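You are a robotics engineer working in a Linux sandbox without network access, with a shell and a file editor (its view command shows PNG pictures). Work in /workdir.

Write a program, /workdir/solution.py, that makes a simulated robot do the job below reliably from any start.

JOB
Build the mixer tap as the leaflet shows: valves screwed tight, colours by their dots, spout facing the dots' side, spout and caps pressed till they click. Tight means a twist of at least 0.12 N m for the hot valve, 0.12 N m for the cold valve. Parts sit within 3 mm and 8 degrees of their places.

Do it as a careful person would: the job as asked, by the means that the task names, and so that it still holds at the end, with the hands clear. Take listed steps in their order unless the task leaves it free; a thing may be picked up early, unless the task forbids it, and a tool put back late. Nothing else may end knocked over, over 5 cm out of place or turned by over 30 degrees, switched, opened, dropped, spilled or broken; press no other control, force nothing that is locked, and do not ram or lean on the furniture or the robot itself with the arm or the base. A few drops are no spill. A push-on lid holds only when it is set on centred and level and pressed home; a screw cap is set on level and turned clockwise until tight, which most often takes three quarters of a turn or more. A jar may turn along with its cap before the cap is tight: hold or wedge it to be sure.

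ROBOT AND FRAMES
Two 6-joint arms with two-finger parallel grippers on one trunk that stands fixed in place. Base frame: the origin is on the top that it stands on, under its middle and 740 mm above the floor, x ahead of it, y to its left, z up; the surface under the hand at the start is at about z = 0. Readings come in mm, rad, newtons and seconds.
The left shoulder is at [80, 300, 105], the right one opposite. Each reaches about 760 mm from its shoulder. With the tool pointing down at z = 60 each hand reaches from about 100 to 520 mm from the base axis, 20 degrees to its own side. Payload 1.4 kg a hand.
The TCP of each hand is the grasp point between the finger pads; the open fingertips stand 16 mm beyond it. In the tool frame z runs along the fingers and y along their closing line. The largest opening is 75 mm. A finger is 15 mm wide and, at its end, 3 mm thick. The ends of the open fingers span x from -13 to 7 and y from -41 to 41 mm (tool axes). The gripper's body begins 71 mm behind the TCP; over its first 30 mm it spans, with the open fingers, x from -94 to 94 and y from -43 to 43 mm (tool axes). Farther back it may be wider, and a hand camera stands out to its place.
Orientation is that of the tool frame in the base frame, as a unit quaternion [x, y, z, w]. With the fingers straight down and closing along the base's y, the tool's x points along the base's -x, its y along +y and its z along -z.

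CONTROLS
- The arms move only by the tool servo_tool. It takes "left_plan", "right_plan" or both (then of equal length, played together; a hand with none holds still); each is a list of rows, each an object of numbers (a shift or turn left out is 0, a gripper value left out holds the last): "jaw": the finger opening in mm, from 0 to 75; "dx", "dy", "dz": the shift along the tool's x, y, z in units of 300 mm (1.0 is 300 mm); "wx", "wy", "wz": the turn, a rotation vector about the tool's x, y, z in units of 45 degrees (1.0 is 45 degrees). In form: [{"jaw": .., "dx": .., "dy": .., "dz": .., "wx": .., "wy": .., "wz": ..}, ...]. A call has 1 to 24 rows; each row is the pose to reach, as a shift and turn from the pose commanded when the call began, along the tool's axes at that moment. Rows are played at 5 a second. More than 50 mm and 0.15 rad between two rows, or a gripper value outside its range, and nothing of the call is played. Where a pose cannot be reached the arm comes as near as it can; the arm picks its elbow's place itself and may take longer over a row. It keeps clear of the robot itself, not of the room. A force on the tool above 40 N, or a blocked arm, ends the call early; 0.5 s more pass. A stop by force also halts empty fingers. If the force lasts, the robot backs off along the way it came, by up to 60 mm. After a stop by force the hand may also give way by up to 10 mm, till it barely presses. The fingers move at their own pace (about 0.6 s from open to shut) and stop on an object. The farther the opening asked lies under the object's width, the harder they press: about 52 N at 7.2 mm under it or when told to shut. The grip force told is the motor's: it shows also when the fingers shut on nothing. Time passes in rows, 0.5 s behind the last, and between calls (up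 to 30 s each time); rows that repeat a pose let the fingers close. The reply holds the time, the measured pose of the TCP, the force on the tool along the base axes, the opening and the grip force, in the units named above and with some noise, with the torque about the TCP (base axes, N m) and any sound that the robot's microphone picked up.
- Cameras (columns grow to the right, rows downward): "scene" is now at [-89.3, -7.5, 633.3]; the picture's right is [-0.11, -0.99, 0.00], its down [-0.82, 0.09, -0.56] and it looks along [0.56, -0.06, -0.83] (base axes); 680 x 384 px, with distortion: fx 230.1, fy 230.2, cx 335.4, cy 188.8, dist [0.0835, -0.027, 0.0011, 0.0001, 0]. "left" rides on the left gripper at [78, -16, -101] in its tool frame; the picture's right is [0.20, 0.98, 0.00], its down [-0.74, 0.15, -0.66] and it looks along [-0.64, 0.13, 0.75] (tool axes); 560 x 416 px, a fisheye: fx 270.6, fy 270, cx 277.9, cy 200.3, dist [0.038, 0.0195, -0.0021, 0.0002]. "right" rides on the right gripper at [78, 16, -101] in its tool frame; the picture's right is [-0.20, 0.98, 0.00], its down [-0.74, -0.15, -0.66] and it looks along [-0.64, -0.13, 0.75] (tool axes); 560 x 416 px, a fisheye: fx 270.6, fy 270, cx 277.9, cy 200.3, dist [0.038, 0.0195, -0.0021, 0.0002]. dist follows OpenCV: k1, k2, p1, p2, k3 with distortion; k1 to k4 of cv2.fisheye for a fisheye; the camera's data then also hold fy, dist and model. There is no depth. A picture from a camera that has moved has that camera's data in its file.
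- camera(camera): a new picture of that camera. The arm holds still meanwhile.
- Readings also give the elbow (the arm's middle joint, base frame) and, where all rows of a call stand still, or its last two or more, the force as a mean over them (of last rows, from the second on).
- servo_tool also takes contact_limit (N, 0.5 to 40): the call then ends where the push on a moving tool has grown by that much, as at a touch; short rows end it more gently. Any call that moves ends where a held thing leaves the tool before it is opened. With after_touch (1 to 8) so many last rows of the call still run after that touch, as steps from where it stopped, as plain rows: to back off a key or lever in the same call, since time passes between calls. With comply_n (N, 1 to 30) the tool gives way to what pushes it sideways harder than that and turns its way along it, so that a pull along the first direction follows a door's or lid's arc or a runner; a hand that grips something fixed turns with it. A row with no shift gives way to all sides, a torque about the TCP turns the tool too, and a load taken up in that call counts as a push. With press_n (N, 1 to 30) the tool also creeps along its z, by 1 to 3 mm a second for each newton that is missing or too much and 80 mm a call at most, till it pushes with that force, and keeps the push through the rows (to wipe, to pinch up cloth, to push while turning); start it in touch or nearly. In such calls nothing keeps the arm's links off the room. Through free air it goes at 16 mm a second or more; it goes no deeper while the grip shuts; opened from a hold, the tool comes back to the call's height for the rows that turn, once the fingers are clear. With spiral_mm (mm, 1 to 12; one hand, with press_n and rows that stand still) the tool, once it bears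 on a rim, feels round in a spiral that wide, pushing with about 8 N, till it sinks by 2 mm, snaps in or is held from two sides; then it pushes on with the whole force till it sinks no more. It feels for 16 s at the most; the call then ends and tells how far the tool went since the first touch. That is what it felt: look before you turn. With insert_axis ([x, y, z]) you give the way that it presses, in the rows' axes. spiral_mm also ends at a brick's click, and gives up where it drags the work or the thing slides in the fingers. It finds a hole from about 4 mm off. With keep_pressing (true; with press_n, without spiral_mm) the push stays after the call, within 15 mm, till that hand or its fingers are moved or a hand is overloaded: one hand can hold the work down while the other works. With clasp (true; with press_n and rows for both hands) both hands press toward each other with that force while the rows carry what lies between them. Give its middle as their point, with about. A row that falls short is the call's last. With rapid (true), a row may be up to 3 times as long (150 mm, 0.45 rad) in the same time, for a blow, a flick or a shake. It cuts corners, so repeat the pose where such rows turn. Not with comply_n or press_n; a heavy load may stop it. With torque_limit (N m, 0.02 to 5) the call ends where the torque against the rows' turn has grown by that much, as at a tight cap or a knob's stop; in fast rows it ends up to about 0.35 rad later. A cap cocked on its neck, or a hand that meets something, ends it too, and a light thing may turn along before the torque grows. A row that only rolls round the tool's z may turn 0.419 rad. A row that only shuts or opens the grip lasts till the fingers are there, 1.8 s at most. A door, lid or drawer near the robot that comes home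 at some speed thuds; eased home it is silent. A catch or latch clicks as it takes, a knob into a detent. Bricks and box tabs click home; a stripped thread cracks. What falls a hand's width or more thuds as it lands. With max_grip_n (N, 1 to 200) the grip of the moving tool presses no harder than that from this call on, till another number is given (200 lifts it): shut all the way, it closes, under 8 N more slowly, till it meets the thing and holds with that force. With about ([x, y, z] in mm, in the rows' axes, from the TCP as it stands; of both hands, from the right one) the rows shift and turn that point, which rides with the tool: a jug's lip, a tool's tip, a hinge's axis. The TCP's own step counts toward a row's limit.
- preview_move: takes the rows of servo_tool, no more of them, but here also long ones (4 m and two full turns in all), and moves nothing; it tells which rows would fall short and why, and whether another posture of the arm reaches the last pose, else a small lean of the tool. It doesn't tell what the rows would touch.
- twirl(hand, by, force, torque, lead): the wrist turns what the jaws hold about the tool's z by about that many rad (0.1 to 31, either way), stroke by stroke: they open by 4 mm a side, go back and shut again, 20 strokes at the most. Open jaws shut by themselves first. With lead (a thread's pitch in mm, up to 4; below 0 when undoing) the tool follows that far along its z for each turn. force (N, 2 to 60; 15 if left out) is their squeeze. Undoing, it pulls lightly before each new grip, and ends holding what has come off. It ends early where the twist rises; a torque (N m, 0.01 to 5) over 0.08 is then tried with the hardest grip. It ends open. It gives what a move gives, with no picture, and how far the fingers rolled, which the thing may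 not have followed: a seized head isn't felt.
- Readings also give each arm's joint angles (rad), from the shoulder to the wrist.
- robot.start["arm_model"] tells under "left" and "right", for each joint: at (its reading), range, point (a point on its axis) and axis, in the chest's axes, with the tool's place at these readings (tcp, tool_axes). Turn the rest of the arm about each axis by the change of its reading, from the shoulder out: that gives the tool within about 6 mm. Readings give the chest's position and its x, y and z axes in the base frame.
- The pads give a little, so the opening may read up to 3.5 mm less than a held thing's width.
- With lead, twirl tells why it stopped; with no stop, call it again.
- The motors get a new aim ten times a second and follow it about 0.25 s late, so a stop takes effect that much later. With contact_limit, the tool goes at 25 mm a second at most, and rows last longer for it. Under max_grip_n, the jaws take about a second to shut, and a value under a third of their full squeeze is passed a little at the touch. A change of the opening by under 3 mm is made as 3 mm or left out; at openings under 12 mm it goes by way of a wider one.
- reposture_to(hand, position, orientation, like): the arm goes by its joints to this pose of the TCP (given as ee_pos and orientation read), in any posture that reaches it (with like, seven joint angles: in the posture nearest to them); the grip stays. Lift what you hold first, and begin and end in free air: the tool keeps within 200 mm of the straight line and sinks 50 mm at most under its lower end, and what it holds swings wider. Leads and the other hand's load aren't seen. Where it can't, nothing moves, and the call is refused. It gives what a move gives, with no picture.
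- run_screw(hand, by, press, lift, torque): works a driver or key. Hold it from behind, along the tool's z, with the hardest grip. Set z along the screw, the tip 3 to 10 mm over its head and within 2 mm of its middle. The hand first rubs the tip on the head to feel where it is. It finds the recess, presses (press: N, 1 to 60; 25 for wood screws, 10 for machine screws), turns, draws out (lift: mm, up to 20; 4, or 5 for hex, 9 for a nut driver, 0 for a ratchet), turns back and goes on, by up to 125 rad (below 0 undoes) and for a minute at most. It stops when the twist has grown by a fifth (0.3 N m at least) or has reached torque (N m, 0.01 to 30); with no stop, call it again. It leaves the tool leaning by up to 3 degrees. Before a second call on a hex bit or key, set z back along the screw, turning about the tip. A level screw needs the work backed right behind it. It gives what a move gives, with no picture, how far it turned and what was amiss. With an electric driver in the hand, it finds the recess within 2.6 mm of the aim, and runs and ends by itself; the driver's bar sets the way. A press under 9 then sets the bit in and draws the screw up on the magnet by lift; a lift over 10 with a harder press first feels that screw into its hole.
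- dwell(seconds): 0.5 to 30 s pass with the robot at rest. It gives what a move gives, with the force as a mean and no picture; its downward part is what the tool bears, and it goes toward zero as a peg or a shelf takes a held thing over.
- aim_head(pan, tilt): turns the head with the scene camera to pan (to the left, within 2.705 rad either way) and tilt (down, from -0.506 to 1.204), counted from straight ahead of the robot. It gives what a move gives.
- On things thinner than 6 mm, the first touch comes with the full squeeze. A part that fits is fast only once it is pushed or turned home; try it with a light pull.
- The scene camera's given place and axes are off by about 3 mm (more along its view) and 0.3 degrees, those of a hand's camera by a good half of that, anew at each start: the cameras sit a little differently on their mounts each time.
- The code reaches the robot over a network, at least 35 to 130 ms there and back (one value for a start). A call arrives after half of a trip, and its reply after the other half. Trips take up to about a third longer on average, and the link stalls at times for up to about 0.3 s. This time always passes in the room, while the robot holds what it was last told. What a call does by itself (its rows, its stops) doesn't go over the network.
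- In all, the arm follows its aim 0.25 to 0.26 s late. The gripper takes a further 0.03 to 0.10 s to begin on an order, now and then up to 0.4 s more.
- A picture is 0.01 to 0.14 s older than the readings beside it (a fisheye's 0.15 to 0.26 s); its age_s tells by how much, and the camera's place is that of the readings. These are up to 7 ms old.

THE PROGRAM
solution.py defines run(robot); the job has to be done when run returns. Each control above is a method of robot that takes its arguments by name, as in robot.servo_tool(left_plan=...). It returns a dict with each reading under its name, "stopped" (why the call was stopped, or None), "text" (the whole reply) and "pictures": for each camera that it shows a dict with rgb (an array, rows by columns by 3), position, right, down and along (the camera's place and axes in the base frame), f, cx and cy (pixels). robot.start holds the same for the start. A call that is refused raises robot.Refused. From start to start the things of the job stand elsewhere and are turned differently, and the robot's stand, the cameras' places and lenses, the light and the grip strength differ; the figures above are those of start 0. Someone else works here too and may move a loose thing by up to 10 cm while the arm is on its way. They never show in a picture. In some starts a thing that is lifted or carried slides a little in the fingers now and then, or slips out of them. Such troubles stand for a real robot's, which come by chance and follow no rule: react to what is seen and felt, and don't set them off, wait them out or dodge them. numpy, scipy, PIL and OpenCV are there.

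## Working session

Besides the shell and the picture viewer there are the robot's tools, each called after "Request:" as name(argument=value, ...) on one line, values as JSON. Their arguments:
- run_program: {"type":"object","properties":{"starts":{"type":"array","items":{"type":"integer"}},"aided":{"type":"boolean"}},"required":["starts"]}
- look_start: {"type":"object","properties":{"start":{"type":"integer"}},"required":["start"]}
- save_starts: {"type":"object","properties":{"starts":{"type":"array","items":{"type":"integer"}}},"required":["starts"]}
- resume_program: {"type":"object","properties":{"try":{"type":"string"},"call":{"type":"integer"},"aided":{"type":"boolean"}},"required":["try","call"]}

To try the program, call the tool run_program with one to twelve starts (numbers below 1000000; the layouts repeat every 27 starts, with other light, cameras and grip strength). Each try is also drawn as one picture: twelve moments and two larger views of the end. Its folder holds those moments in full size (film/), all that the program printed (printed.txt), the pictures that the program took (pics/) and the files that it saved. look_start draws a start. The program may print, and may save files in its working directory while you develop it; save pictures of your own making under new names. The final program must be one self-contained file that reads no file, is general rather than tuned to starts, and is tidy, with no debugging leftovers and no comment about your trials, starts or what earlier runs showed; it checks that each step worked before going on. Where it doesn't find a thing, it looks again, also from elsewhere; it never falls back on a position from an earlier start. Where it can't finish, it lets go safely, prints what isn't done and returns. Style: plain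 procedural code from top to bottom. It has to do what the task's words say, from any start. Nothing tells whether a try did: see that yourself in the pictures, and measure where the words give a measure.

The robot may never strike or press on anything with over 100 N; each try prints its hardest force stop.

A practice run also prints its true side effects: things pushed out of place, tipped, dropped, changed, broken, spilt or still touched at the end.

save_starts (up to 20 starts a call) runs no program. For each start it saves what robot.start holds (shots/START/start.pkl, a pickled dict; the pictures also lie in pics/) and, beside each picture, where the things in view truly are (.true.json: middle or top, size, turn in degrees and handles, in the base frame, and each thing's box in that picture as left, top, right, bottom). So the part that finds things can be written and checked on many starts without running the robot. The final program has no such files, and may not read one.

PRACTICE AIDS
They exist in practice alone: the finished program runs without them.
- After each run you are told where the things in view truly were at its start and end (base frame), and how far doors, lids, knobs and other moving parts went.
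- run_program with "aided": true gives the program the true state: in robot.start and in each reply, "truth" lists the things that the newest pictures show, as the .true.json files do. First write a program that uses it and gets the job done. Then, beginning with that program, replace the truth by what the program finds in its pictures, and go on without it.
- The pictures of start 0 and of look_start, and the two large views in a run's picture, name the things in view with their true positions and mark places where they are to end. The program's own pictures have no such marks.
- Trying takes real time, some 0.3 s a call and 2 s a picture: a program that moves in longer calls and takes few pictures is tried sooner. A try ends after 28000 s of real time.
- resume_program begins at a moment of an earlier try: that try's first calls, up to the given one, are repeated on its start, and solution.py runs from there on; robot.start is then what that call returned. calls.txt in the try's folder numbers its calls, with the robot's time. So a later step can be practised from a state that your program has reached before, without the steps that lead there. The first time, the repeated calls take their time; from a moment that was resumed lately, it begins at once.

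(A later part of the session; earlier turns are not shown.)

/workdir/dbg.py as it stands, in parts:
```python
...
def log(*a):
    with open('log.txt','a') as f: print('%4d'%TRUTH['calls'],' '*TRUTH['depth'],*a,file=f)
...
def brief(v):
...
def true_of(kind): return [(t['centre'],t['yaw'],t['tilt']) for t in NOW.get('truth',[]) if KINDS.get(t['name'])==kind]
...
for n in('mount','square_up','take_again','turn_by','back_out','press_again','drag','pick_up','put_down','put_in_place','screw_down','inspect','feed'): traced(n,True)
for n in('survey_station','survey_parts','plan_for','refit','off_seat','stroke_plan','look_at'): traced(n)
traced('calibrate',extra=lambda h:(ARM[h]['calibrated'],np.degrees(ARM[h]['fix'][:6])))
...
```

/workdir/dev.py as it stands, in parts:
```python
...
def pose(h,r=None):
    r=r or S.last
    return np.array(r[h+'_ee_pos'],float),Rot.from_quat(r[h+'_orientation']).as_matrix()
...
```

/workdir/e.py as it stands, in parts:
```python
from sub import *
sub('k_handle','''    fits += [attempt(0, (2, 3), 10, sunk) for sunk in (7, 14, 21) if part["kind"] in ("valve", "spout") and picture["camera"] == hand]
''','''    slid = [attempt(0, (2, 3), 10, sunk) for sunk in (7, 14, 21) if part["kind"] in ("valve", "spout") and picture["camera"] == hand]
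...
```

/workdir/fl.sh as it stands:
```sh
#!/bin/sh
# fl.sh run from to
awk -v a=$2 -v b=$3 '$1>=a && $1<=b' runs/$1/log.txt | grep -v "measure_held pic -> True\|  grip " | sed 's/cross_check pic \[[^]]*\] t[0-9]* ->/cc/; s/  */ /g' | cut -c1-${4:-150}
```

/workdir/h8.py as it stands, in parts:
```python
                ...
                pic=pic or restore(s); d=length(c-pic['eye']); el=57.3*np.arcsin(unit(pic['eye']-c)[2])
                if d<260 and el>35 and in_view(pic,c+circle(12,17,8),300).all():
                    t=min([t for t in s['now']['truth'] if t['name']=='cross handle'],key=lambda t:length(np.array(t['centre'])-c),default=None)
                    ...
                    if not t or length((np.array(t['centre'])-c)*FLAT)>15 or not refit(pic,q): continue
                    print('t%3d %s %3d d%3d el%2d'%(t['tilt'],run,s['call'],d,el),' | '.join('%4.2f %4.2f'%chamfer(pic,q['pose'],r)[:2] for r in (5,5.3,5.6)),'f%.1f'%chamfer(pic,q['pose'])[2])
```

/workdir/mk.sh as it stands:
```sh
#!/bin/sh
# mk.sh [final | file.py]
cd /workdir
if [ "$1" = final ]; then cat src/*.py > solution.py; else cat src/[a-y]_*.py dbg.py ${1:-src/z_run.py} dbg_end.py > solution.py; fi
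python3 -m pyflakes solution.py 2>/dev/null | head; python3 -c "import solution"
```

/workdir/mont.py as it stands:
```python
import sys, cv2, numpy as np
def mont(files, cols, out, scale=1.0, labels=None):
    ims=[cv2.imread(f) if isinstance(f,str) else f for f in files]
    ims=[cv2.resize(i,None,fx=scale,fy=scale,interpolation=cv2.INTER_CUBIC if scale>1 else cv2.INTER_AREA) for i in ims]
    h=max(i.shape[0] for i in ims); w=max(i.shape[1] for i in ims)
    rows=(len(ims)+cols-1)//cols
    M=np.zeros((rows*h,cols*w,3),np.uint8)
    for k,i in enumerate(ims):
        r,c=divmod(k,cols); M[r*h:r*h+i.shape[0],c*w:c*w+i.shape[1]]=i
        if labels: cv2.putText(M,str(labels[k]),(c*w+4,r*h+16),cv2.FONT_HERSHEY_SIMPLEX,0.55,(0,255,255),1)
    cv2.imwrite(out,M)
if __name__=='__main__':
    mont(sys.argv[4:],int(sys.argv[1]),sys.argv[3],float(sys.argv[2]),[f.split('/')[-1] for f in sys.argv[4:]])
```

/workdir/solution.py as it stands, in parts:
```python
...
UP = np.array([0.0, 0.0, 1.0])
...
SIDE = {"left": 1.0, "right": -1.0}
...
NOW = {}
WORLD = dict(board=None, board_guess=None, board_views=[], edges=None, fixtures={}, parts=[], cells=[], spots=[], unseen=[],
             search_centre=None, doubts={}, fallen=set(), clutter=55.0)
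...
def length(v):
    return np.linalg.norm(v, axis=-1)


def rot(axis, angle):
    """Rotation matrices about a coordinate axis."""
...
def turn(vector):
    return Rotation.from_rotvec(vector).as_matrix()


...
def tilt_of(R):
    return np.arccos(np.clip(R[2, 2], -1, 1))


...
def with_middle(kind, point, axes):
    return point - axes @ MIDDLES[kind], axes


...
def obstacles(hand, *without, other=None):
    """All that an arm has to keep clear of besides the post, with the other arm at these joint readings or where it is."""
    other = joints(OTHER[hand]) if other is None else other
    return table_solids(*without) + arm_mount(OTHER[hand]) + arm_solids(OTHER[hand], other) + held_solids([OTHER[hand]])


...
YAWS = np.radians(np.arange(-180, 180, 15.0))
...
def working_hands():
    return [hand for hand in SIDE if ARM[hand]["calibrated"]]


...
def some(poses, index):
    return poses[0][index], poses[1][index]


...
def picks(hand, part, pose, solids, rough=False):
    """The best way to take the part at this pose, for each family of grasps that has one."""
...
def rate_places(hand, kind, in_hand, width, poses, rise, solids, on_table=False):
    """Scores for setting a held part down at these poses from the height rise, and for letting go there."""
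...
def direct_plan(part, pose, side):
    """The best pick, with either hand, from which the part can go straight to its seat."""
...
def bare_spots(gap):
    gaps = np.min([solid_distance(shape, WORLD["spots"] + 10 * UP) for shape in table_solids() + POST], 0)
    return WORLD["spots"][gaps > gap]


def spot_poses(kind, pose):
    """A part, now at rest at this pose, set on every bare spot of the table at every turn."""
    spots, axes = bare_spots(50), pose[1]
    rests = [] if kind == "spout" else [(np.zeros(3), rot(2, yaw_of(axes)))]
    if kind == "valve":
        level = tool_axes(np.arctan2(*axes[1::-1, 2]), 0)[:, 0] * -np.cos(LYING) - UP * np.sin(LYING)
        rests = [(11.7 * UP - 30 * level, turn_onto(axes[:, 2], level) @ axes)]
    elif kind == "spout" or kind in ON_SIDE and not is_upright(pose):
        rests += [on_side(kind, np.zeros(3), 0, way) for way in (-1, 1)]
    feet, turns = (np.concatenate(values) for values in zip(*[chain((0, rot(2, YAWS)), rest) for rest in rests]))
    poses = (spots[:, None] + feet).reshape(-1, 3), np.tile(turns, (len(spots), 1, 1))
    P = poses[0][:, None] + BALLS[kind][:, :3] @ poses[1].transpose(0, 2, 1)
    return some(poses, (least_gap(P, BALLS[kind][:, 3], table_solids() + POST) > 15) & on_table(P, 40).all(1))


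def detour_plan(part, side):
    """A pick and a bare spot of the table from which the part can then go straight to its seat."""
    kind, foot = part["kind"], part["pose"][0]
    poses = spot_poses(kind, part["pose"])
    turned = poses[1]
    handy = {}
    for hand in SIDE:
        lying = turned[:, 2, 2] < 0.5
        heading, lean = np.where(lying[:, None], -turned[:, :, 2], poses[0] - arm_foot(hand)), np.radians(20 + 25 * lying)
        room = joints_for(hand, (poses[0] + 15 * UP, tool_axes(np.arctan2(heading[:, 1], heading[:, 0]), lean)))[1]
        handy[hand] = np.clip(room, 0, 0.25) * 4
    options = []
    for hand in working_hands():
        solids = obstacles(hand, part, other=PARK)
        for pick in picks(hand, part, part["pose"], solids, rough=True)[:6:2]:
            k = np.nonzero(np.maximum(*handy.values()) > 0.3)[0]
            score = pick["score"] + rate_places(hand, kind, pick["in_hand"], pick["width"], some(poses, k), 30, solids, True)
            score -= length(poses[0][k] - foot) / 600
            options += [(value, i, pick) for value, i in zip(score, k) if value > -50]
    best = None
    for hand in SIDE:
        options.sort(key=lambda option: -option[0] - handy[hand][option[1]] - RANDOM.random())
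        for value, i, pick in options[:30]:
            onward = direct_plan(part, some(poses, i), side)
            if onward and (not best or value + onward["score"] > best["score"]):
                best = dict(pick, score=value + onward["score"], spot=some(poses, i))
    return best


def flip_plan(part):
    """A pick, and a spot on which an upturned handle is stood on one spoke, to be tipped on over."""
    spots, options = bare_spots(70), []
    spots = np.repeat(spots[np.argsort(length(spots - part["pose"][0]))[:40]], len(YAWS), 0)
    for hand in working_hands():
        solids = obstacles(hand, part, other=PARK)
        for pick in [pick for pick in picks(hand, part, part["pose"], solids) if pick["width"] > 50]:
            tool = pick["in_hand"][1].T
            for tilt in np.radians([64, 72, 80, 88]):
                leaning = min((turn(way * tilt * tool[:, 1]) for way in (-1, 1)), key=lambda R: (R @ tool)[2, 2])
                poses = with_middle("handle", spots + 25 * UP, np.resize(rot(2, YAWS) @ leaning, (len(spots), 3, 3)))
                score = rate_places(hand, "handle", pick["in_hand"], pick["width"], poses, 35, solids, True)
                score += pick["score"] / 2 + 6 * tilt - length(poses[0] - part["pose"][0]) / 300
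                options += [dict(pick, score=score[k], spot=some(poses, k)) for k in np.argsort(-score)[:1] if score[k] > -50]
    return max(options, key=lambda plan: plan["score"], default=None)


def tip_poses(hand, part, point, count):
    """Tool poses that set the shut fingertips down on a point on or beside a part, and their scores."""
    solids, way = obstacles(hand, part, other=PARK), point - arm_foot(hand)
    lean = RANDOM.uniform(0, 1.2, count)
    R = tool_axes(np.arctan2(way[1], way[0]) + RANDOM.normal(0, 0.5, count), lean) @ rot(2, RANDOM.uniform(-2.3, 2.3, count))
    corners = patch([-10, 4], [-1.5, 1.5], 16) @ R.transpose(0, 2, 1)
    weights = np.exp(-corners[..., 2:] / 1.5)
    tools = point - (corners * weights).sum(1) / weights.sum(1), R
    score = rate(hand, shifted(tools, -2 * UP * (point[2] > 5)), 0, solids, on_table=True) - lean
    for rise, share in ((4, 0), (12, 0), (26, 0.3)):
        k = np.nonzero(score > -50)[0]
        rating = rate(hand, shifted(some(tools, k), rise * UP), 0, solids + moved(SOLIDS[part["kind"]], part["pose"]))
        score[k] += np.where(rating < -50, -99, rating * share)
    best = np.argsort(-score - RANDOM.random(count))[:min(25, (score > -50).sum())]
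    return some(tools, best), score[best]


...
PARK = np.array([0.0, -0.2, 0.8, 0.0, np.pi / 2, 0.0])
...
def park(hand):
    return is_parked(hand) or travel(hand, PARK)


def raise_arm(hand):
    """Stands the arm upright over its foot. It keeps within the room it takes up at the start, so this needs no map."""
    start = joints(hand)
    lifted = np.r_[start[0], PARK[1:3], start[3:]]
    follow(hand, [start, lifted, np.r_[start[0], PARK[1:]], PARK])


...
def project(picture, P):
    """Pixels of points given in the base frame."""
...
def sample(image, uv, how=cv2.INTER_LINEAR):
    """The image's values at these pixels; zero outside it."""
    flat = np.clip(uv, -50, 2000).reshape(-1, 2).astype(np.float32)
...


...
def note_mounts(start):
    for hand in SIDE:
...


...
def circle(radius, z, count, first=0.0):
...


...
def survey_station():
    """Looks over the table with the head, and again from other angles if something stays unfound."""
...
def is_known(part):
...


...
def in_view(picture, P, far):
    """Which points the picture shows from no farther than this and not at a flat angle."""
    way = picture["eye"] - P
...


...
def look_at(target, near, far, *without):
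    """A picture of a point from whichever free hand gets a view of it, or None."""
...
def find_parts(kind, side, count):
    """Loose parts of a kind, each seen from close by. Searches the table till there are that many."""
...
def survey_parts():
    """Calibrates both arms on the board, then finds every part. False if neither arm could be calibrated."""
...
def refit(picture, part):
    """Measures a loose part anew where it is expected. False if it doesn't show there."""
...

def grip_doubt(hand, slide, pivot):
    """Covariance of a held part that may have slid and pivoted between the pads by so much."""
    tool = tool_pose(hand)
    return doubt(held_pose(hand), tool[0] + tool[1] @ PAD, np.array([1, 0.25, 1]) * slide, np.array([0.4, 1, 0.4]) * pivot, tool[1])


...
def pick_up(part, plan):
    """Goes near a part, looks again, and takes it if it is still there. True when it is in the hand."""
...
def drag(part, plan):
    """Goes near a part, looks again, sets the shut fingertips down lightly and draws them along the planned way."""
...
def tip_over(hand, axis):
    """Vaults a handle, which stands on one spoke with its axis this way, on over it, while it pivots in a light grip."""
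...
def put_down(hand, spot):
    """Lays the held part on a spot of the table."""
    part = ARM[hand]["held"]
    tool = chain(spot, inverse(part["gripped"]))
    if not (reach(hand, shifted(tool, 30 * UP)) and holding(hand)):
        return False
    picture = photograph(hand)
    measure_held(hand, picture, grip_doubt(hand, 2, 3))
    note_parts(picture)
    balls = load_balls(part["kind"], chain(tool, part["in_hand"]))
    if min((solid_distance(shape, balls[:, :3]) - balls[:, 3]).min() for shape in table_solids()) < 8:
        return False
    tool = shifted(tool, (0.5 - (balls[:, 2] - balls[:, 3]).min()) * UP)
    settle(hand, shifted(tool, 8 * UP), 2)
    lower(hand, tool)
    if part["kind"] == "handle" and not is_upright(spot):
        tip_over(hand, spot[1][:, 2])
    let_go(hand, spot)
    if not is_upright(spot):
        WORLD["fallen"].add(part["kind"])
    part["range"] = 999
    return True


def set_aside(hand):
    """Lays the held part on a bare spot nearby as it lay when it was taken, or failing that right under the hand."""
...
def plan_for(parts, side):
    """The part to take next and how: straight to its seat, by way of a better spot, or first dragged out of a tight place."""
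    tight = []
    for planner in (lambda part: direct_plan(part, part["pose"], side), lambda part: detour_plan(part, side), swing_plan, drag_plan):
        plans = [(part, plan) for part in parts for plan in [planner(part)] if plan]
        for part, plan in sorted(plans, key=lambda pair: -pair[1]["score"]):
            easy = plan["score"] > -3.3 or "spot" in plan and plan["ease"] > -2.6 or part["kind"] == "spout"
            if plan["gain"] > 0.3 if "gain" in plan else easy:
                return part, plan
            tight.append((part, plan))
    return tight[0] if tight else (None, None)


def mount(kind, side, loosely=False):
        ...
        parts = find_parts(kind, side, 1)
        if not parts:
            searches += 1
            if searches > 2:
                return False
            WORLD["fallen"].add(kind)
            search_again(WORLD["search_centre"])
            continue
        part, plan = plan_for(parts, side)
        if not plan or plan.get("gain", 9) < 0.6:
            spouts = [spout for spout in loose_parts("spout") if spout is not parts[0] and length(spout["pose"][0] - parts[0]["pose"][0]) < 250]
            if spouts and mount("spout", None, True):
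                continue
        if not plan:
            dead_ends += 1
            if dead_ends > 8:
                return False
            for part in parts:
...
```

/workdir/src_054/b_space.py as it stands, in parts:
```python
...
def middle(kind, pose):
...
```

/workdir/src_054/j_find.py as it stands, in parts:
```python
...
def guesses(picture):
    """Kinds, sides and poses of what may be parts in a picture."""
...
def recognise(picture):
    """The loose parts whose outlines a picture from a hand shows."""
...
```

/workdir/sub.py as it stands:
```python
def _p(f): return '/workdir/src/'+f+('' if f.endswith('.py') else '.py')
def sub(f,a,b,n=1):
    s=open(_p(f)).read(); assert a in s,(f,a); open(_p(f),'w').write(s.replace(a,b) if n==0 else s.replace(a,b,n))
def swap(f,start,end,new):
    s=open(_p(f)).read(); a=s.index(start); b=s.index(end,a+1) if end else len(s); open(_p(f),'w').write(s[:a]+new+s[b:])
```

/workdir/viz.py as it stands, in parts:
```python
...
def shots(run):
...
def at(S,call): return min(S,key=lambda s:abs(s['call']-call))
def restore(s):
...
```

```bash
cd /workdir; cat > e1.py <<'E'
from sub import *
swap('c_plan','def flip_plan','def tip_poses','')
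sub('c_plan','''def spot_poses(kind, pose):''','''def flip_plan(part, pose):
    """A pick, and a spot on which an upturned handle is stood on one spoke, to be tipped on over."""
    spots, options = bare_spots(70), []
    spots = np.repeat(spots[np.argsort(length(spots - pose[0]))[:40]], len(YAWS), 0)
    for hand in working_hands() if len(spots) else ():
        solids = obstacles(hand, part, other=PARK)
        for pick in [pick for pick in picks(hand, part, pose, solids) if pick["width"] > 50]:
            tool = pick["in_hand"][1].T
            standing = min((turn(way * np.radians(88) * tool[:, 1]) for way in (-1, 1)), key=lambda R: (R @ tool)[2, 2])
            poses = with_middle("handle", spots + 25 * UP, np.resize(rot(2, YAWS) @ standing, (len(spots), 3, 3)))
            score = rate_places(hand, "handle", pick["in_hand"], pick["width"], poses, 35, solids, True)
            score += pick["score"] / 2 - length(poses[0] - pose[0]) / 300
            options += [dict(pick, score=score.max(), spot=some(poses, score.argmax()))] if score.max() > -50 else []
    return max(options, key=lambda plan: plan["score"], default=None)


def onward_plan(part, pose, side):
    return flip_plan(part, pose) if part.get("upturned") else direct_plan(part, pose, side)


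def spot_poses(kind, pose):''')
sub('c_plan','onward = direct_plan(part, some(poses, i), side)','onward = onward_plan(part, some(poses, i), side)')
sub('c_plan','from which the part can then go straight to its seat."""\n    kind, foot','from which the part can then go on at one go."""\n    kind, foot')
sub('l_mount','(lambda part: direct_plan(part, part["pose"], side), lambda','(lambda part: onward_plan(part, part["pose"], side), lambda')
sub('k_handle','''def grip_doubt(''','''def is_upturned(part):
    """Whether a handle lies upside down, by the vote of close views: only on its underside is the hole chamfered."""
    votes, shifts = [], np.vstack([circle(r, 0, 8) for r in (0, 0.35, 0.7)])[:, None]
    for _ in range(5):
        picture = is_known(part) and abs(sum(votes)) < 2 and look_at(part["pose"][0] + 17 * UP, 130, 200, part)
        if picture and refit(picture, part) and in_view(picture, part["pose"][0] + circle(12, 17, 8), 230).all():
            rings = [(part["pose"][0] + circle(r, 17, 24) + shifts).reshape(-1, 3) for r in (5.5, 7.6)]
            inner, outer = (sample(picture["image"], project(picture, P)).mean(1).reshape(len(shifts), -1) + 0.05 for P in rings)
            votes.append(np.sign(np.abs(np.log(inner / outer)).mean(1).min() - 0.12))
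    return sum(votes) > 0


def grip_doubt(''')
sub('k_handle','''        tip_over(hand, spot[1][:, 2])
''','''        tip_over(hand, spot[1][:, 2])
        del part["upturned"]
''')
sub('l_mount','''        part, plan = plan_for(parts, side)
''','''        unchecked = [part for part in parts if kind == "handle" and kind in WORLD["fallen"] and "upturned" not in part]
        if unchecked:
            unchecked[0]["upturned"] = is_upturned(unchecked[0])
            continue
        part, plan = plan_for(parts, side)
''')
E
python3 e1.py; sed -i "s/for n in('survey_station','survey_parts','plan_for',/for n in('survey_station','survey_parts','is_upturned','plan_for',/" dbg.py
cat > r.py <<'E'
_is_upturned=is_upturned
def is_upturned(part):
    r=_is_upturned(part); t=min(true_of('handle'),key=lambda t:length(np.array(t[0])-part['pose'][0]),default=None); log('VERDICT',r,t); return r
def run(robot):
    NOW.update(robot.start, robot=robot)
    note_mounts(robot.start)
    for hand in SIDE: raise_arm(hand)
    if not (survey_station() and survey_parts()): return
    WORLD['fallen'].add('handle')
    for k in range(7):
        for hand in SIDE: set_aside(hand)
        parts=find_parts('handle',None,2)
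        for p in parts:
            if 'upturned' not in p: is_upturned(p); p['upturned']=True
        parts=[p for p in parts if is_known(p)]
        part,plan=plan_for(parts,'hot')
        if not plan: log('NOFLIP'); break
        part['lay']=part['pose']; log('FLIP',brief(plan),'tilt',round(57.3*tilt_of(plan['spot'][1])) if 'spot' in plan else '')
        if 'way' in plan: drag(part,plan)
        elif pick_up(part,plan): put_down(plan['hand'],plan['spot'])
    for hand in SIDE: set_aside(hand); park(hand)
E
./mk.sh r.py; grep -n "^def \(is_upturned\|mount\|plan_for\)" solution.py
```

```text
1877:def is_upturned(part):
2485:def plan_for(parts, side):
2498:def mount(kind, side, loosely=False):
2629:def mount(*a):
2651:def is_upturned(part):
```

Request:
run_program(starts=[57,61,68,71,72,74], aided=true)

```text
start 57: the program ran to its end; ended at 1152 s after 450 calls; force stops 0; side effects: none; picture: runs/056_start57/film.png
truly, at the start (base frame, mm): valve cover middle [266.0, 515.0, 13.0], turned -18.0 degrees; cross handle middle [192.0, 396.0, 9.0], turned -83.0 degrees; valve cover middle [82.0, 38.0, 13.0], turned 178.0 degrees; cross handle middle [324.0, 97.0, 9.0], turned -170.0 degrees; hot valve middle [326.0, 392.0, 11.0], turned -126.0 degrees; index cap middle [14.0, -175.0, 6.0], turned 123.0 degrees; cold valve middle [563.0, 352.0, 11.0], turned -64.0 degrees; index cap middle [588.0, 456.0, 6.0], turned 50.0 degrees; spout middle [189.0, -33.0, 88.0], turned -135.0 degrees; tap leaflet middle [530.0, 37.0, 133.0], turned -145.0 degrees
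truly, at the end (base frame, mm): valve cover middle [266.0, 515.0, 13.0], turned -18.0 degrees; cross handle middle [467.0, 577.0, 9.0], turned 52.0 degrees; valve cover middle [82.0, 38.0, 13.0], turned 178.0 degrees; cross handle middle [324.0, 97.0, 9.0], turned -170.0 degrees; hot valve middle [326.0, 392.0, 11.0], turned -126.0 degrees; index cap middle [14.0, -175.0, 6.0], turned 123.0 degrees; cold valve middle [565.0, 349.0, 11.0], turned -64.0 degrees; index cap middle [588.0, 456.0, 6.0], turned 50.0 degrees; spout middle [189.0, -33.0, 88.0], turned -135.0 degrees

start 61: the program ran to its end; ended at 368 s after 122 calls; force stops 0; side effects: none; picture: runs/056_start61/film.png
truly, at the start (base frame, mm): valve cover middle [546.0, 352.0, 13.0], turned 39.0 degrees; cross handle middle [340.0, 347.0, 9.0], turned 10.0 degrees; valve cover middle [164.0, 55.0, 13.0], turned -168.0 degrees; cross handle middle [163.0, -133.0, 9.0], turned -10.0 degrees; hot valve middle [492.0, 102.0, 11.0], turned -169.0 degrees; index cap middle [15.0, -106.0, 6.0], turned 7.0 degrees; cold valve middle [478.0, 380.0, 11.0], turned -156.0 degrees; index cap middle [465.0, 462.0, 6.0], turned -87.0 degrees; spout middle [260.0, -104.0, 88.0], turned -135.0 degrees; tap leaflet middle [591.0, -66.0, 133.0], turned -135.0 degrees
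truly, at the end (base frame, mm): valve cover middle [546.0, 352.0, 13.0], turned 39.0 degrees; cross handle middle [340.0, 347.0, 9.0], turned 10.0 degrees; valve cover middle [164.0, 55.0, 13.0], turned -168.0 degrees; cross handle middle [163.0, -133.0, 9.0], turned -10.0 degrees; hot valve middle [492.0, 102.0, 11.0], turned -169.0 degrees; index cap middle [15.0, -106.0, 6.0], turned 7.0 degrees; cold valve middle [478.0, 380.0, 11.0], turned -156.0 degrees; index cap middle [465.0, 462.0, 6.0], turned -87.0 degrees; spout middle [260.0, -104.0, 88.0], turned -135.0 degrees

start 68: the program ran to its end; ended at 1451 s after 457 calls; force stops 0; side effects: none; picture: runs/056_start68/film.png
truly, at the start (base frame, mm): valve cover middle [639.0, 179.0, 13.0], turned 112.0 degrees; cross handle middle [679.0, 336.0, 9.0], turned -77.0 degrees; valve cover middle [179.0, 173.0, 13.0], turned 27.0 degrees; cross handle middle [140.0, -167.0, 9.0], turned -155.0 degrees; hot valve middle [448.0, 125.0, 15.0], turned -59.0 degrees; index cap middle [106.0, -107.0, 6.0], turned -93.0 degrees; cold valve middle [601.0, 127.0, 11.0], turned 146.0 degrees; index cap middle [429.0, 335.0, 6.0], turned -99.0 degrees; spout middle [260.0, -104.0, 88.0], turned -135.0 degrees; tap leaflet middle [589.0, -110.0, 133.0], turned -134.0 degrees
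truly, at the end (base frame, mm): valve cover middle [639.0, 179.0, 13.0], turned 112.0 degrees; cross handle middle [713.0, 249.0, 9.0], turned -80.0 degrees; valve cover middle [179.0, 173.0, 13.0], turned 27.0 degrees; cross handle middle [271.0, -223.0, 9.0], turned 100.0 degrees; hot valve middle [448.0, 125.0, 15.0], turned -59.0 degrees; index cap middle [106.0, -107.0, 6.0], turned -93.0 degrees; cold valve middle [601.0, 127.0, 11.0], turned 146.0 degrees; index cap middle [429.0, 335.0, 6.0], turned -99.0 degrees; spout middle [260.0, -104.0, 88.0], turned -135.0 degrees

start 71: the program ran to its end; ended at 1397 s after 509 calls; force stops 0; side effects: none; picture: runs/056_start71/film.png
truly, at the start (base frame, mm): valve cover middle [415.0, 304.0, 13.0], turned 0.0 degrees; cross handle middle [265.0, 397.0, 9.0], turned -117.0 degrees; valve cover middle [227.0, 179.0, 13.0], turned -30.0 degrees; cross handle middle [143.0, 5.0, 9.0], turned 5.0 degrees; hot valve middle [469.0, 75.0, 11.0], turned 169.0 degrees; index cap middle [210.0, -188.0, 6.0], turned -11.0 degrees; cold valve middle [605.0, 149.0, 11.0], turned -32.0 degrees; index cap middle [663.0, 164.0, 6.0], turned -148.0 degrees; spout middle [260.0, -104.0, 88.0], turned -135.0 degrees; tap leaflet middle [496.0, -169.0, 133.0], turned -145.0 degrees
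truly, at the end (base frame, mm):

start 72: the program ran to its end; ended at 810 s after 306 calls; force stops 0; side effects: none; picture: runs/056_start72/film.png
truly, at the start (base frame, mm): valve cover middle [497.0, 493.0, 13.0], turned 103.0 degrees; cross handle middle [210.0, 215.0, 9.0], turned -178.0 degrees; valve cover middle [330.0, -239.0, 13.0], turned -39.0 degrees; cross handle middle [147.0, 29.0, 9.0], turned -79.0 degrees; hot valve middle [538.0, 79.0, 11.0], turned 63.0 degrees; index cap middle [29.0, -153.0, 6.0], turned -22.0 degrees; cold valve middle [647.0, 213.0, 11.0], turned 102.0 degrees; index cap middle [708.0, 318.0, 6.0], turned 65.0 degrees; spout middle [260.0, -104.0, 88.0], turned -135.0 degrees; tap leaflet middle [596.0, -64.0, 133.0], turned -134.0 degrees
truly, at the end (base frame, mm):

start 74: the program ran to its end; ended at 884 s after 380 calls; force stops 0; side effects: none; picture: runs/056_start74/film.png
truly, at the start (base frame, mm): valve cover middle [293.0, 299.0, 13.0], turned -89.0 degrees; cross handle middle [473.0, 81.0, 9.0], turned -53.0 degrees; valve cover middle [197.0, -92.0, 13.0], turned 34.0 degrees; cross handle middle [228.0, 170.0, 9.0], turned 17.0 degrees; hot valve middle [658.0, 224.0, 11.0], turned 3.0 degrees; index cap middle [153.0, -6.0, 6.0], turned 172.0 degrees; cold valve middle [412.0, 373.0, 11.0], turned -34.0 degrees; index cap middle [400.0, 543.0, 6.0], turned 36.0 degrees; spout middle [295.0, -69.0, 88.0], turned -135.0 degrees; tap leaflet middle [694.0, 19.0, 133.0], turned -142.0 degrees
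truly, at the end (base frame, mm):
```

```bash
cd /workdir; for s in 57 61 68 71 72 74; do echo == $s; grep -h "FLIP\|VERDICT\|SOUND\|STOP" runs/056_start$s/log.txt | cut -c1-150; done
```

```text
== 57
 153  VERDICT False ([192.0, 396.0, 9.0], -83.0, 0)
 157  VERDICT False ([324.0, 97.0, 9.0], -170.0, 0)
 157  FLIP plan left w57 j75 s-1.7 tool [189.4 389.5  19.5] lean 19 spot [359.1 548.7   0. ] tilt 0
 182  FLIP plan left w57 j75 s-1.1 tool [345.2 548.7  16.7] lean 47 spot [296.6 617.2  24.7] tilt 88
 220  VERDICT True ([257.0, 633.0, 9.0], 158.0, 180)
 220  FLIP plan left w57 j75 s-1.2 tool [249.8 629.3  16.8] lean 47 spot [354.8 626.8  24.7] tilt 88
 318  VERDICT False ([390.0, 582.0, 9.0], 30.0, 0)
 318  FLIP plan left w57 j75 s-1.2 tool [392.4 578.   16. ] lean 47 spot [296.6 617.2  24.7] tilt 88
 354  VERDICT False ([257.0, 628.0, 9.0], 73.0, 180)
 354  FLIP plan left w57 j75 s-1.2 tool [251.5 621.8  14.5] lean 46 spot [354.8 626.8  24.7] tilt 88
 387  VERDICT False ([386.0, 584.0, 9.0], 74.0, 0)
 387  FLIP plan left w57 j75 s-1.2 tool [374.6 589.2  15.5] lean 46 spot [462.9 521.5  24.7] tilt 88
 423  VERDICT True ([481.0, 475.0, 9.0], 22.0, 180)
 423  FLIP plan left w57 j75 s-1.6 tool [473.5 476.8  17.5] lean 19 spot [465.1 584.1   0. ] tilt 0
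== 61
  81  VERDICT False ([340.0, 347.0, 9.0], 10.0, 0)
  88  VERDICT False ([163.0, -133.0, 9.0], -10.0, 0)
  88  FLIP plan left w57 j75 s-1.2 tool [332.6 349.3  16. ] lean 46 spot [252.1 386.2  24.7] tilt 88
  95  FLIP plan left w57 j75 s-1.2 tool [332.1 349.7  16.5] lean 46 spot [252.1 386.2  24.7] tilt 88
  99  FLIP plan left w57 j75 s-1.2 tool [333.8 348.6  16.7] lean 47 spot [252.1 386.2  24.7] tilt 88
 104  FLIP plan left w57 j75 s-1.1 tool [333.  349.4  16.8] lean 46 spot [252.1 386.2  24.7] tilt 88
 108  FLIP plan left w57 j75 s-1.1 tool [334.1 346.7  16.8] lean 46 spot [289.2 422.9  24.7] tilt 88
 112  FLIP plan left w57 j75 s-1.1 tool [336.  348.6  16.9] lean 47 spot [289.2 422.9  24.7] tilt 88
 117  FLIP plan left w57 j75 s-1.1 tool [333.9 349.5  17. ] lean 46 spot [252.1 386.2  24.7] tilt 88
== 68
 105  VERDICT False ([140.0, -167.0, 9.0], -155.0, 0)
 112  VERDICT False ([713.0, 249.0, 9.0], -80.0, 0)
 112  FLIP plan right w57 j75 s-1.6 tool [ 136.8 -169.1   17.7] lean 19 spot [ 227.2 -225.2    0. ] tilt 0
 315  VERDICT False ([713.0, 249.0, 9.0], -80.0, 0)
 315  FLIP plan right w57 j75 s-1.7 tool [ 132.9 -169.6   19.1] lean 20 spot [ 297.9 -295.9    0. ] tilt 0
 323  FLIP plan right w57 j75 s-1.5 tool [ 132.1 -168.6   18.9] lean 20 spot [ 227.2 -225.2    0. ] tilt 0
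 348  FLIP plan right w57 j75 s-1.1 tool [ 225.  -232.1   16.5] lean 46 spot [ 300.1 -287.7   24.7] tilt 88
 382  VERDICT True ([290.0, -329.0, 9.0], -113.0, 180)
 382  FLIP plan right w57 j75 s-1.4 tool [ 283.8 -336.2   16. ] lean 46 spot [ 229.4 -217.    24.7] tilt 88
 417  VERDICT False ([218.0, -266.0, 9.0], -106.0, 0)
 417  FLIP plan right w57 j75 s-1.6 tool [ 213.1 -271.3   17.6] lean 19 spot [ 297.9 -366.6    0. ] tilt 0
 441  FLIP plan right w57 j75 s-1.2 tool [ 287.6 -374.8   16.7] lean 46 spot [ 266.8 -253.2   24.7] tilt 88
 454   STOP stopped in row 9 (right hand): the held thing left the tool; the commanded pose is now the measured one 
== 71
 114  VERDICT False ([143.0, 5.0, 9.0], 5.0, 0)
 120  VERDICT False ([265.0, 397.0, 9.0], -117.0, 0)
 120  FLIP plan left w57 j75 s-1.2 tool [262.8 390.4  13.5] lean 46 spot [366.6 400.6  24.7] tilt 88
 159  VERDICT True ([339.0, 443.0, 9.0], 123.0, 180)
 159  FLIP plan left w57 j75 s-1.2 tool [332.9 440.3  16.2] lean 46 spot [430.9 486.9  24.7] tilt 88
 193  VERDICT False ([441.0, 444.0, 9.0], 16.0, 0)
 193  FLIP plan left w57 j75 s-1.2 tool [434.7 441.8  15.5] lean 46 spot [439.1 543.4  24.7] tilt 88
 371  VERDICT True ([407.0, 584.0, 9.0], -43.0, 180)
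 371  FLIP plan left w57 j75 s-1.1 tool [401.2 580.4  16.8] lean 45 spot [430.9 486.9  24.7] tilt 88
 405  VERDICT False ([443.0, 440.0, 9.0], -166.0, 0)
 405  FLIP plan left w57 j75 s-1.2 tool [436.5 438.7  15.8] lean 46 spot [439.1 543.4  24.7] tilt 88
 443  VERDICT True None
 443  FLIP plan left w57 j75 s-1.1 tool [406.5 569.1  18.2] lean 46 spot [430.9 486.9  24.7] tilt 88
 479  VERDICT False ([444.0, 441.0, 9.0], 28.0, 0)
 479  FLIP plan left w57 j75 s-1.2 tool [439.1 437.2  15.7] lean 47 spot [439.1 543.4  24.7] tilt 88
== 72
 124  VERDICT False ([210.0, 215.0, 9.0], -178.0, 0)
 128  VERDICT False ([147.0, 29.0, 9.0], -79.0, 0)
 128  FLIP plan left w57 j75 s-1.4 tool [211.9 218.5  15.2] lean 47 spot [293.9 261.3  24.7] tilt 88
 162  VERDICT True ([298.0, 311.0, 9.0], 6.0, 180)
 162  FLIP plan right w57 j75 s-1.5 tool [150.5  17.9  15.5] lean 47 spot [ 74.4 132.6  24.7] tilt 88
 201  VERDICT True ([120.0, 111.0, 9.0], -29.0, 180)
 201  FLIP plan left w57 j75 s-1.5 tool [295.6 305.   19. ] lean 20 spot [293.9 411.2   0. ] tilt 0
 208  VERDICT True None
 208  FLIP plan left w57 j75 s-1.2 tool [318.6 266.2  14.7] lean 46 spot [333.5 368.5  24.7] tilt 88
 212  FLIP plan left w57 j75 s-1.2 tool [322.6 268.1  16.5] lean 47 spot [333.5 368.5  24.7] tilt 88
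 246  VERDICT False ([312.0, 411.0, 9.0], -58.0, 0)
 246  FLIP plan left w57 j75 s-1.2 tool [302.7 408.1  16.5] lean 47 spot [335.2 511.3  24.7] tilt 88
 288  VERDICT False None
 288  FLIP plan left w57 j75 s-1.1 tool [295.8 540.4  19.1] lean 47 spot [327.  454.8  24.7] tilt 88
 303   STOP stopped in row 5 (left hand): the held thing left the tool; the commanded pose is now the measured one 
== 74
 124  VERDICT False ([228.0, 170.0, 9.0], 17.0, 0)
 129  VERDICT False ([473.0, 81.0, 9.0], -53.0, 0)
 129  FLIP plan right w57 j75 s-1.4 tool [215.5 166.9  13.7] lean 46 spot [ 73.9 107.6  24.7] tilt 88
 169  VERDICT True ([123.0, 91.0, 9.0], 155.0, 180)
 169  FLIP plan left w57 j75 s-1.4 tool [122.4  91.2  17.9] lean 46 spot [-52.  101.2  24.7] tilt 88
 207  VERDICT False ([-86.0, 132.0, 9.0], 57.0, 0)
 207  FLIP plan left w57 j75 s-1.6 tool [466.3  73.1  14.2] lean 47 spot [543.9 274.   24.7] tilt 88
 245  VERDICT True ([539.0, 324.0, 9.0], 2.0, 180)
 245  FLIP plan left w57 j75 s-1.3 tool [527.5 324.9  17.8] lean 47 spot [506.3 467.5  24.7] tilt 88
 279  VERDICT False ([510.0, 417.0, 9.0], 87.0, 0)
 279  FLIP plan left w57 j75 s-1.3 tool [504.7 409.3  14.9] lean 46 spot [512.3 523.7  24.7] tilt 88
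 305   STOP None ["left hand out of reach, approached as far as the arm can: row 1 (row 1: the arm can't take that pose from this posture; short by 0.
 313  VERDICT False ([482.0, 561.0, 9.0], -39.0, 180)
 313  FLIP plan left w57 j75 s-1.2 tool [472.4 556.5  14.4] lean 46 spot [506.3 467.5  24.7] tilt 88
 352  VERDICT False ([511.0, 420.0, 9.0], 178.0, 0)
 352  FLIP plan left w57 j75 s-1.2 tool [505.9 414.7  17.2] lean 46 spot [508.5 309.3  24.7] tilt 88
 377   STOP None ["left hand out of reach, approached as far as the arm can: row 1 (row 1: the arm can't take that pose from this posture; short by 0.
```

```bash
cd /workdir; ./fl.sh 056_start61 84 122 170; echo; ./fl.sh 056_start68 108 135 170; echo; ./fl.sh 056_start71 215 245 150; echo;  ./fl.sh 056_start57 240 270 150
```

```text
 86 look_at [ 164.3 -131.4 16.9] 130 200 handle [ 164.3 -131.4 -0.1] t0 -> pic 
 86 refit pic handle [ 163.8 -131.1 -0.3] t0 -> True 
 88 look_at [ 163.7 -131.1 16.6] 130 200 handle [ 163.7 -131.1 -0.4] t1 -> pic 
 88 refit pic handle [ 164.2 -130.7 -0.1] t0 -> True 
 88 is_upturned handle [ 164.3 -131.4 -0.1] t0 -> False 
 88 VERDICT False ([163.0, -133.0, 9.0], -10.0, 0)
 88 plan_for [ handle [339.5 350.7 -1.2] t1, handle [ 164.2 -130.6 -0.3] t1] hot -> [ handle [339.5 350.7 -1.2] t1, plan left w57 j75 s-1.2 tool [332.6 349.3 16. ] lean 4
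 88 FLIP plan left w57 j75 s-1.2 tool [332.6 349.3 16. ] lean 46 spot [252.1 386.2 24.7] tilt 88
 88 pick_up handle [339.5 350.7 -1.2] t1 plan left w57 j75 s-1.2 tool [332.6 349.3 16. ] lean 46 spot [252.1 386.2 24.7]
 93 refit pic handle [339.5 350.7 -1.2] t1 -> False 
 93 pick_up -> False 
 93 inspect handle [339.5 350.7 -1.2] t1
 95 look_at [339.6 350.6 7.3] 150 240 handle [339.5 350.7 -1.2] t1 -> pic 
 95 inspect -> None 
 95 plan_for [ handle [339.1 350.9 -0.6] t0, handle [ 164.2 -130.6 -0.3] t1] hot -> [ handle [339.1 350.9 -0.6] t0, plan left w57 j75 s-1.2 tool [332.1 349.7 16.5] lean 4
 95 FLIP plan left w57 j75 s-1.2 tool [332.1 349.7 16.5] lean 46 spot [252.1 386.2 24.7] tilt 88
 95 pick_up handle [339.1 350.9 -0.6] t0 plan left w57 j75 s-1.2 tool [332.1 349.7 16.5] lean 46 spot [252.1 386.2 24.7]
 97 refit pic handle [339.1 350.9 -0.6] t0 -> False 
 97 pick_up -> False 
 97 inspect handle [339.1 350.9 -0.6] t0
 99 look_at [339.1 351. 7.9] 150 240 handle [339.1 350.9 -0.6] t0 -> pic 
 99 inspect -> None 
 99 plan_for [ handle [340.8 349.8 -0.3] t0, handle [ 164.2 -130.6 -0.3] t1] hot -> [ handle [340.8 349.8 -0.3] t0, plan left w57 j75 s-1.2 tool [333.8 348.6 16.7] lean 4
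 99 FLIP plan left w57 j75 s-1.2 tool [333.8 348.6 16.7] lean 47 spot [252.1 386.2 24.7] tilt 88
 99 pick_up handle [340.8 349.8 -0.3] t0 plan left w57 j75 s-1.2 tool [333.8 348.6 16.7] lean 47 spot [252.1 386.2 24.7]
 101 refit pic handle [340.8 349.8 -0.3] t0 -> False 
 101 pick_up -> False 
 101 inspect handle [340.8 349.8 -0.3] t0
 104 look_at [340.8 349.8 8.2] 150 240 handle [340.8 349.8 -0.3] t0 -> pic 
 104 inspect -> None 
 104 plan_for [ handle [340. 350.7 -0.3] t0, handle [ 164.2 -130.6 -0.3] t1] hot -> [ handle [340. 350.7 -0.3] t0, plan left w57 j75 s-1.1 tool [333. 349.4 16.8] lean 46 
 104 FLIP plan left w57 j75 s-1.1 tool [333. 349.4 16.8] lean 46 spot [252.1 386.2 24.7] tilt 88
 104 pick_up handle [340. 350.7 -0.3] t0 plan left w57 j75 s-1.1 tool [333. 349.4 16.8] lean 46 spot [252.1 386.2 24.7]
 106 refit pic handle [340. 350.7 -0.3] t0 -> False 
 106 pick_up -> False 
 106 inspect handle [340. 350.7 -0.3] t0
 108 look_at [340. 350.7 8.2] 150 240 handle [340. 350.7 -0.3] t0 -> pic 
 108 inspect -> None 
 108 plan_for [ handle [341.2 348. -0.3] t0, handle [ 164.2 -130.6 -0.3] t1] hot -> [ handle [341.2 348. -0.3] t0, plan left w57 j75 s-1.1 tool [334.1 346.7 16.8] lean 46
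 108 FLIP plan left w57 j75 s-1.1 tool [334.1 346.7 16.8] lean 46 spot [289.2 422.9 24.7] tilt 88
 108 pick_up handle [341.2 348. -0.3] t0 plan left w57 j75 s-1.1 tool [334.1 346.7 16.8] lean 46 spot [289.2 422.9 24.7]
 110 refit pic handle [341.2 348. -0.3] t0 -> False 
 110 pick_up -> False 
 110 inspect handle [341.2 348. -0.3] t0
 112 look_at [341.2 348. 8.2] 150 240 handle [341.2 348. -0.3] t0 -> pic 
 112 inspect -> None 
 112 plan_for [ handle [343.1 349.9 -0.1] t0, handle [ 164.2 -130.6 -0.3] t1] hot -> [ handle [343.1 349.9 -0.1] t0, plan left w57 j75 s-1.1 tool [336. 348.6 16.9] lean 4
 112 FLIP plan left w57 j75 s-1.1 tool [336. 348.6 16.9] lean 47 spot [289.2 422.9 24.7] tilt 88
 112 pick_up handle [343.1 349.9 -0.1] t0 plan left w57 j75 s-1.1 tool [336. 348.6 16.9] lean 47 spot [289.2 422.9 24.7]
 114 refit pic handle [343.1 349.9 -0.1] t0 -> False 
 114 pick_up -> False 
 114 inspect handle [343.1 349.9 -0.1] t0
 117 look_at [343. 349.9 8.4] 150 240 handle [343.1 349.9 -0.1] t0 -> pic 
 117 inspect -> None 
 117 plan_for [ handle [341. 350.7 -0.1] t0, handle [ 164.2 -130.6 -0.3] t1] hot -> [ handle [341. 350.7 -0.1] t0, plan left w57 j75 s-1.1 tool [333.9 349.5 17. ] lean 46
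 117 FLIP plan left w57 j75 s-1.1 tool [333.9 349.5 17. ] lean 46 spot [252.1 386.2 24.7] tilt 88
 117 pick_up handle [341. 350.7 -0.1] t0 plan left w57 j75 s-1.1 tool [333.9 349.5 17. ] lean 46 spot [252.1 386.2 24.7]
 120 refit pic handle [341. 350.7 -0.1] t0 -> False 
 120 pick_up -> False 
 122 cpu 53.58731557

 110 look_at [683.8 336.8 16.6] 130 200 handle [683.8 336.8 -0.4] t0 -> pic 
 110 refit pic handle [680.8 339.2 -0.3] t0 -> True 
 112 look_at [681.3 339.3 15.8] 130 200 handle [681.3 339.3 -1.2] t1 -> pic 
 112 refit pic handle [681.3 339.3 -1.2] t1 -> False 
 112 is_upturned handle [683.8 336.8 -0.4] t0 -> False 
 112 VERDICT False ([713.0, 249.0, 9.0], -80.0, 0)
 112 plan_for [ handle [ 141.4 -167. -1.5] t0] hot -> [ handle [ 141.4 -167. -1.5] t0, plan right w57 j75 s-1.6 tool [ 136.8 -169.1 17.7] lean 19 spot [ 227.2 -225.2 0. ]
 112 FLIP plan right w57 j75 s-1.6 tool [ 136.8 -169.1 17.7] lean 19 spot [ 227.2 -225.2 0. ] tilt 0
 112 pick_up handle [ 141.4 -167. -1.5] t0 plan right w57 j75 s-1.6 tool [ 136.8 -169.1 17.7] lean 19 spot [ 227.2 -225.2 0. ]
 117 refit pic handle [ 141.4 -167. -1.5] t0 -> False 
 117 pick_up -> False 
 117 inspect handle [ 138.9 -167.5 -0.5] t0
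 120 look_at [ 138.8 -167.5 8. ] 150 240 handle [ 138.9 -167.5 -0.5] t0 -> pic 
 120 inspect -> None 
 123 look_at [ 85.8 -154.5 0. ] 240 330 -> pic 
 125 look_at [ 85.8 -225.2 0. ] 240 330 -> pic 
 127 look_at [ 121.1 -260.5 0. ] 240 330 -> pic 
 129 look_at [ 156.5 -295.9 0. ] 240 330 -> pic 
 131 look_at [ 262.5 -119.1 0. ] 240 330 -> pic 
 134 look_at [ 50.4 -260.5 0. ] 240 330 -> pic 

 215 PRESS 4 at [424.9 558.3 33. ] F [-0.3 -4.3 4.4] w 57.8 []
 216 PRESS 4 at [417.9 564.9 30.6] F [-2.7 -5.4 4.8] w 57.8 []
 218 put_down -> True 
 218 inspect handle [439.1 543.4 24.7] t88
 221 look_at [433.1 549.4 25. ] 150 240 handle [439.1 543.4 24.7] t88 -> pic 
 221 inspect -> None 
 226 look_at [468.4 -51.6 0. ] 240 330 -> pic 
 228 look_at [503.8 -16.3 0. ] 240 330 -> pic 
 230 look_at [220.9 -87. 0. ] 240 330 -> pic 
 233 look_at [433.1 -87. 0. ] 240 330 -> pic 
 236 look_at [ 327. -122.3 0. ] 240 330 -> pic 
 241 look_at [574.5 195.9 0. ] 240 330 -> pic 

 241 PRESS 4 at [361.9 614.3 31.3] F [ 0.8 -0.3 4.2] w 57.6 []
 242 PRESS 4 at [365.3 609.3 30.6] F [-3.1 0.5 3.6] w 57.6 []
 243 PRESS 4 at [370.2 601.1 27.5] F [-3.8 -1.5 4.3] w 57.6 []
 245 put_down -> True 
 245 inspect handle [354.8 626.8 24.7] t88
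 248 look_at [359.1 619.4 25. ] 150 240 handle [354.8 626.8 24.7] t88 -> pic 
 248 inspect -> None 
 250 look_at [ 40.9 371.9 0. ] 240 330 -> pic 
 252 look_at [ 5.5 336.6 0. ] 240 330 -> pic 
 254 look_at [-29.8 301.2 0. ] 240 330 -> pic 
 257 look_at [571.2 195.1 0. ] 240 330 -> pic 
 263 look_at [ 40.9 -52.3 0. ] 240 330 -> pic 
 269 look_at [571.2 124.4 0. ] 240 330 -> pic 
```

```bash
cd /workdir; sed -i "s/if d<260 and el>35/if 'is_upturned' in s['tag'] and d<230/; s/(5,5.3,5.6)/(4.9,5.2,5.5)/" h8.py; python3 h8.py $(ls runs | grep "^056_start") > h8.txt; grep t180 h8.txt; echo; grep -v t180 h8.txt | wc -l; grep -v t180 h8.txt | sed 's/t  0/t0/' | sort -k9,9 -n -r | head -12
```

```text
t180 056_start57 214 d161 el69 0.80 0.77 | 0.72 0.70 | 0.59 0.59 f0.7
t180 056_start57 216 d196 el85 0.16 0.07 | 0.10 0.06 | 0.06 0.05 f2.2
t180 056_start57 218 d200 el81 0.36 0.15 | 0.26 0.13 | 0.17 0.10 f2.2
t180 056_start57 220 d185 el71 0.58 0.18 | 0.39 0.14 | 0.24 0.10 f1.7
t180 056_start57 351 d187 el79 0.33 0.22 | 0.20 0.15 | 0.13 0.11 f2.0
t180 056_start57 354 d207 el84 0.15 0.05 | 0.09 0.04 | 0.05 0.03 f2.1
t180 056_start57 420 d188 el81 0.24 0.25 | 0.15 0.20 | 0.13 0.15 f1.7
t180 056_start57 423 d198 el78 0.36 0.15 | 0.26 0.13 | 0.17 0.11 f2.0
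t180 056_start68 379 d191 el82 0.30 0.18 | 0.18 0.17 | 0.13 0.15 f1.0
t180 056_start68 382 d210 el80 0.63 0.13 | 0.45 0.12 | 0.30 0.08 f2.1
t180 056_start71 150 d182 el78 0.28 0.14 | 0.18 0.11 | 0.12 0.10 f2.2
t180 056_start71 153 d168 el75 0.44 0.08 | 0.31 0.07 | 0.20 0.05 f2.7
t180 056_start71 156 d184 el78 0.38 0.19 | 0.24 0.17 | 0.16 0.14 f2.4
t180 056_start71 159 d186 el75 0.49 0.09 | 0.35 0.07 | 0.23 0.06 f2.5
t180 056_start71 360 d184 el88 0.26 0.12 | 0.17 0.09 | 0.11 0.06 f2.8
t180 056_start71 363 d171 el69 0.51 0.52 | 0.50 0.51 | 0.47 0.51 f0.9
t180 056_start71 365 d194 el85 0.25 0.08 | 0.17 0.06 | 0.10 0.04 f2.6
t180 056_start71 368 d183 el79 0.44 0.11 | 0.31 0.09 | 0.20 0.07 f2.8
t180 056_start71 371 d199 el84 0.27 0.10 | 0.18 0.07 | 0.11 0.05 f2.7
t180 056_start72 160 d191 el79 0.59 0.11 | 0.39 0.10 | 0.23 0.08 f2.5
t180 056_start72 162 d190 el83 0.55 0.23 | 0.39 0.17 | 0.25 0.12 f1.9
t180 056_start72 199 d217 el81 0.41 0.12 | 0.24 0.11 | 0.13 0.09 f1.4
t180 056_start72 201 d198 el80 0.84 0.19 | 0.59 0.12 | 0.37 0.07 f1.7
t180 056_start74 167 d214 el71 0.37 0.36 | 0.30 0.33 | 0.25 0.29 f0.7
t180 056_start74 169 d203 el65 0.37 0.33 | 0.27 0.29 | 0.21 0.25 f1.0
t180 056_start74 242 d189 el83 0.34 0.09 | 0.23 0.06 | 0.14 0.04 f1.9
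t180 056_start74 245 d191 el89 0.43 0.12 | 0.27 0.11 | 0.16 0.07 f2.0
t180 056_start74 311 d207 el85 0.27 0.12 | 0.18 0.10 | 0.11 0.07 f1.7
t180 056_start74 313 d172 el83 0.22 0.13 | 0.13 0.10 | 0.07 0.06 f1.8

47
t0 056_start57 313 d173 el71 0.21 0.22 | 0.16 0.15 | 0.13 0.12 f0.2
t0 056_start71 191 d186 el74 0.16 0.11 | 0.12 0.10 | 0.09 0.09 f0.8
t0 056_start71 120 d174 el74 0.17 0.07 | 0.10 0.05 | 0.06 0.05 f0.9
t0 056_start61  81 d194 el76 0.16 0.05 | 0.10 0.07 | 0.07 0.07 f1.1
t0 056_start74 207 d188 el79 0.21 0.11 | 0.09 0.06 | 0.03 0.03 f1.0
t0 056_start74 205 d189 el81 0.22 0.08 | 0.09 0.05 | 0.03 0.03 f1.3
t0 056_start74 124 d213 el83 0.19 0.06 | 0.09 0.03 | 0.03 0.02 f1.5
t0 056_start71 114 d196 el70 0.15 0.06 | 0.09 0.05 | 0.05 0.04 f1.6
t0 056_start57 155 d198 el70 0.12 0.11 | 0.09 0.10 | 0.07 0.09 f0.2
t0 056_start68 312 d215 el72 0.18 0.05 | 0.08 0.03 | 0.03 0.01 f1.7
t0 056_start68 110 d214 el71 0.19 0.04 | 0.08 0.02 | 0.03 0.02 f1.9
t0 056_start74 129 d181 el72 0.11 0.07 | 0.07 0.07 | 0.06 0.08 f0.7
```

```bash
cd /workdir; cat > v1.py <<'E'
from viz import *
ims=[]
for run,call in [a.split(':') for a in sys.argv[1:]]:
    s=at(shots(run),int(call)); pic=restore(s); im=pic['rgb'][...,::-1].copy()
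    for p in WORLD['parts']:
        if p['pose'] and not p['seated']:
            u=project(pic,middle(p['kind'],p['pose']))
            if np.isfinite(u).all() and abs(u).max()<2000: cv2.circle(im,(int(u[0]),int(u[1])),3,(0,255,255),-1)
    cv2.putText(im,'%s %d'%(run,s['call']),(4,14),0,0.5,(0,255,255),1); ims.append(cv2.resize(im,(560,416)))
    print(run,s['call'],[(p['kind'],p['pose'][0].round()) for p in recognise(pic)],[(g[0],g[2][0].round()) for g in guesses(pic) if g[0]=='handle'])
ims+=[np.zeros_like(ims[0])]*(-len(ims)%3)
cv2.imwrite('v1.png',np.vstack([np.hstack(ims[i:i+3]) for i in range(0,len(ims),3)]))
E
python3 v1.py 056_start61:93 056_start68:117 056_start68:120 056_start71:221 056_start57:248 056_start68:112
```

```text
056_start61 93 [] [('handle', array([355., 356.,   0.]))]
056_start68 117 [('handle', array([ 139., -168.,   -0.])), ('cap', array([ 105., -108.,   -0.]))] [('handle', array([ 142., -166.,    0.])), ('handle', array([ 125., -176.,    0.]))]
056_start68 120 [('handle', array([ 138., -167.,   -0.])), ('cap', array([ 104., -107.,    0.]))] [('handle', array([ 136., -167.,    0.]))]
056_start71 221 [] []
056_start57 248 [('cover', array([263., 515.,   0.]))] [('handle', array([259., 509.,   0.]))]
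056_start68 112 [('cap', array([437., 119.,   0.]))] [('handle', array([547., 420.,   0.])), ('handle', array([562., 435.,   0.]))]
```

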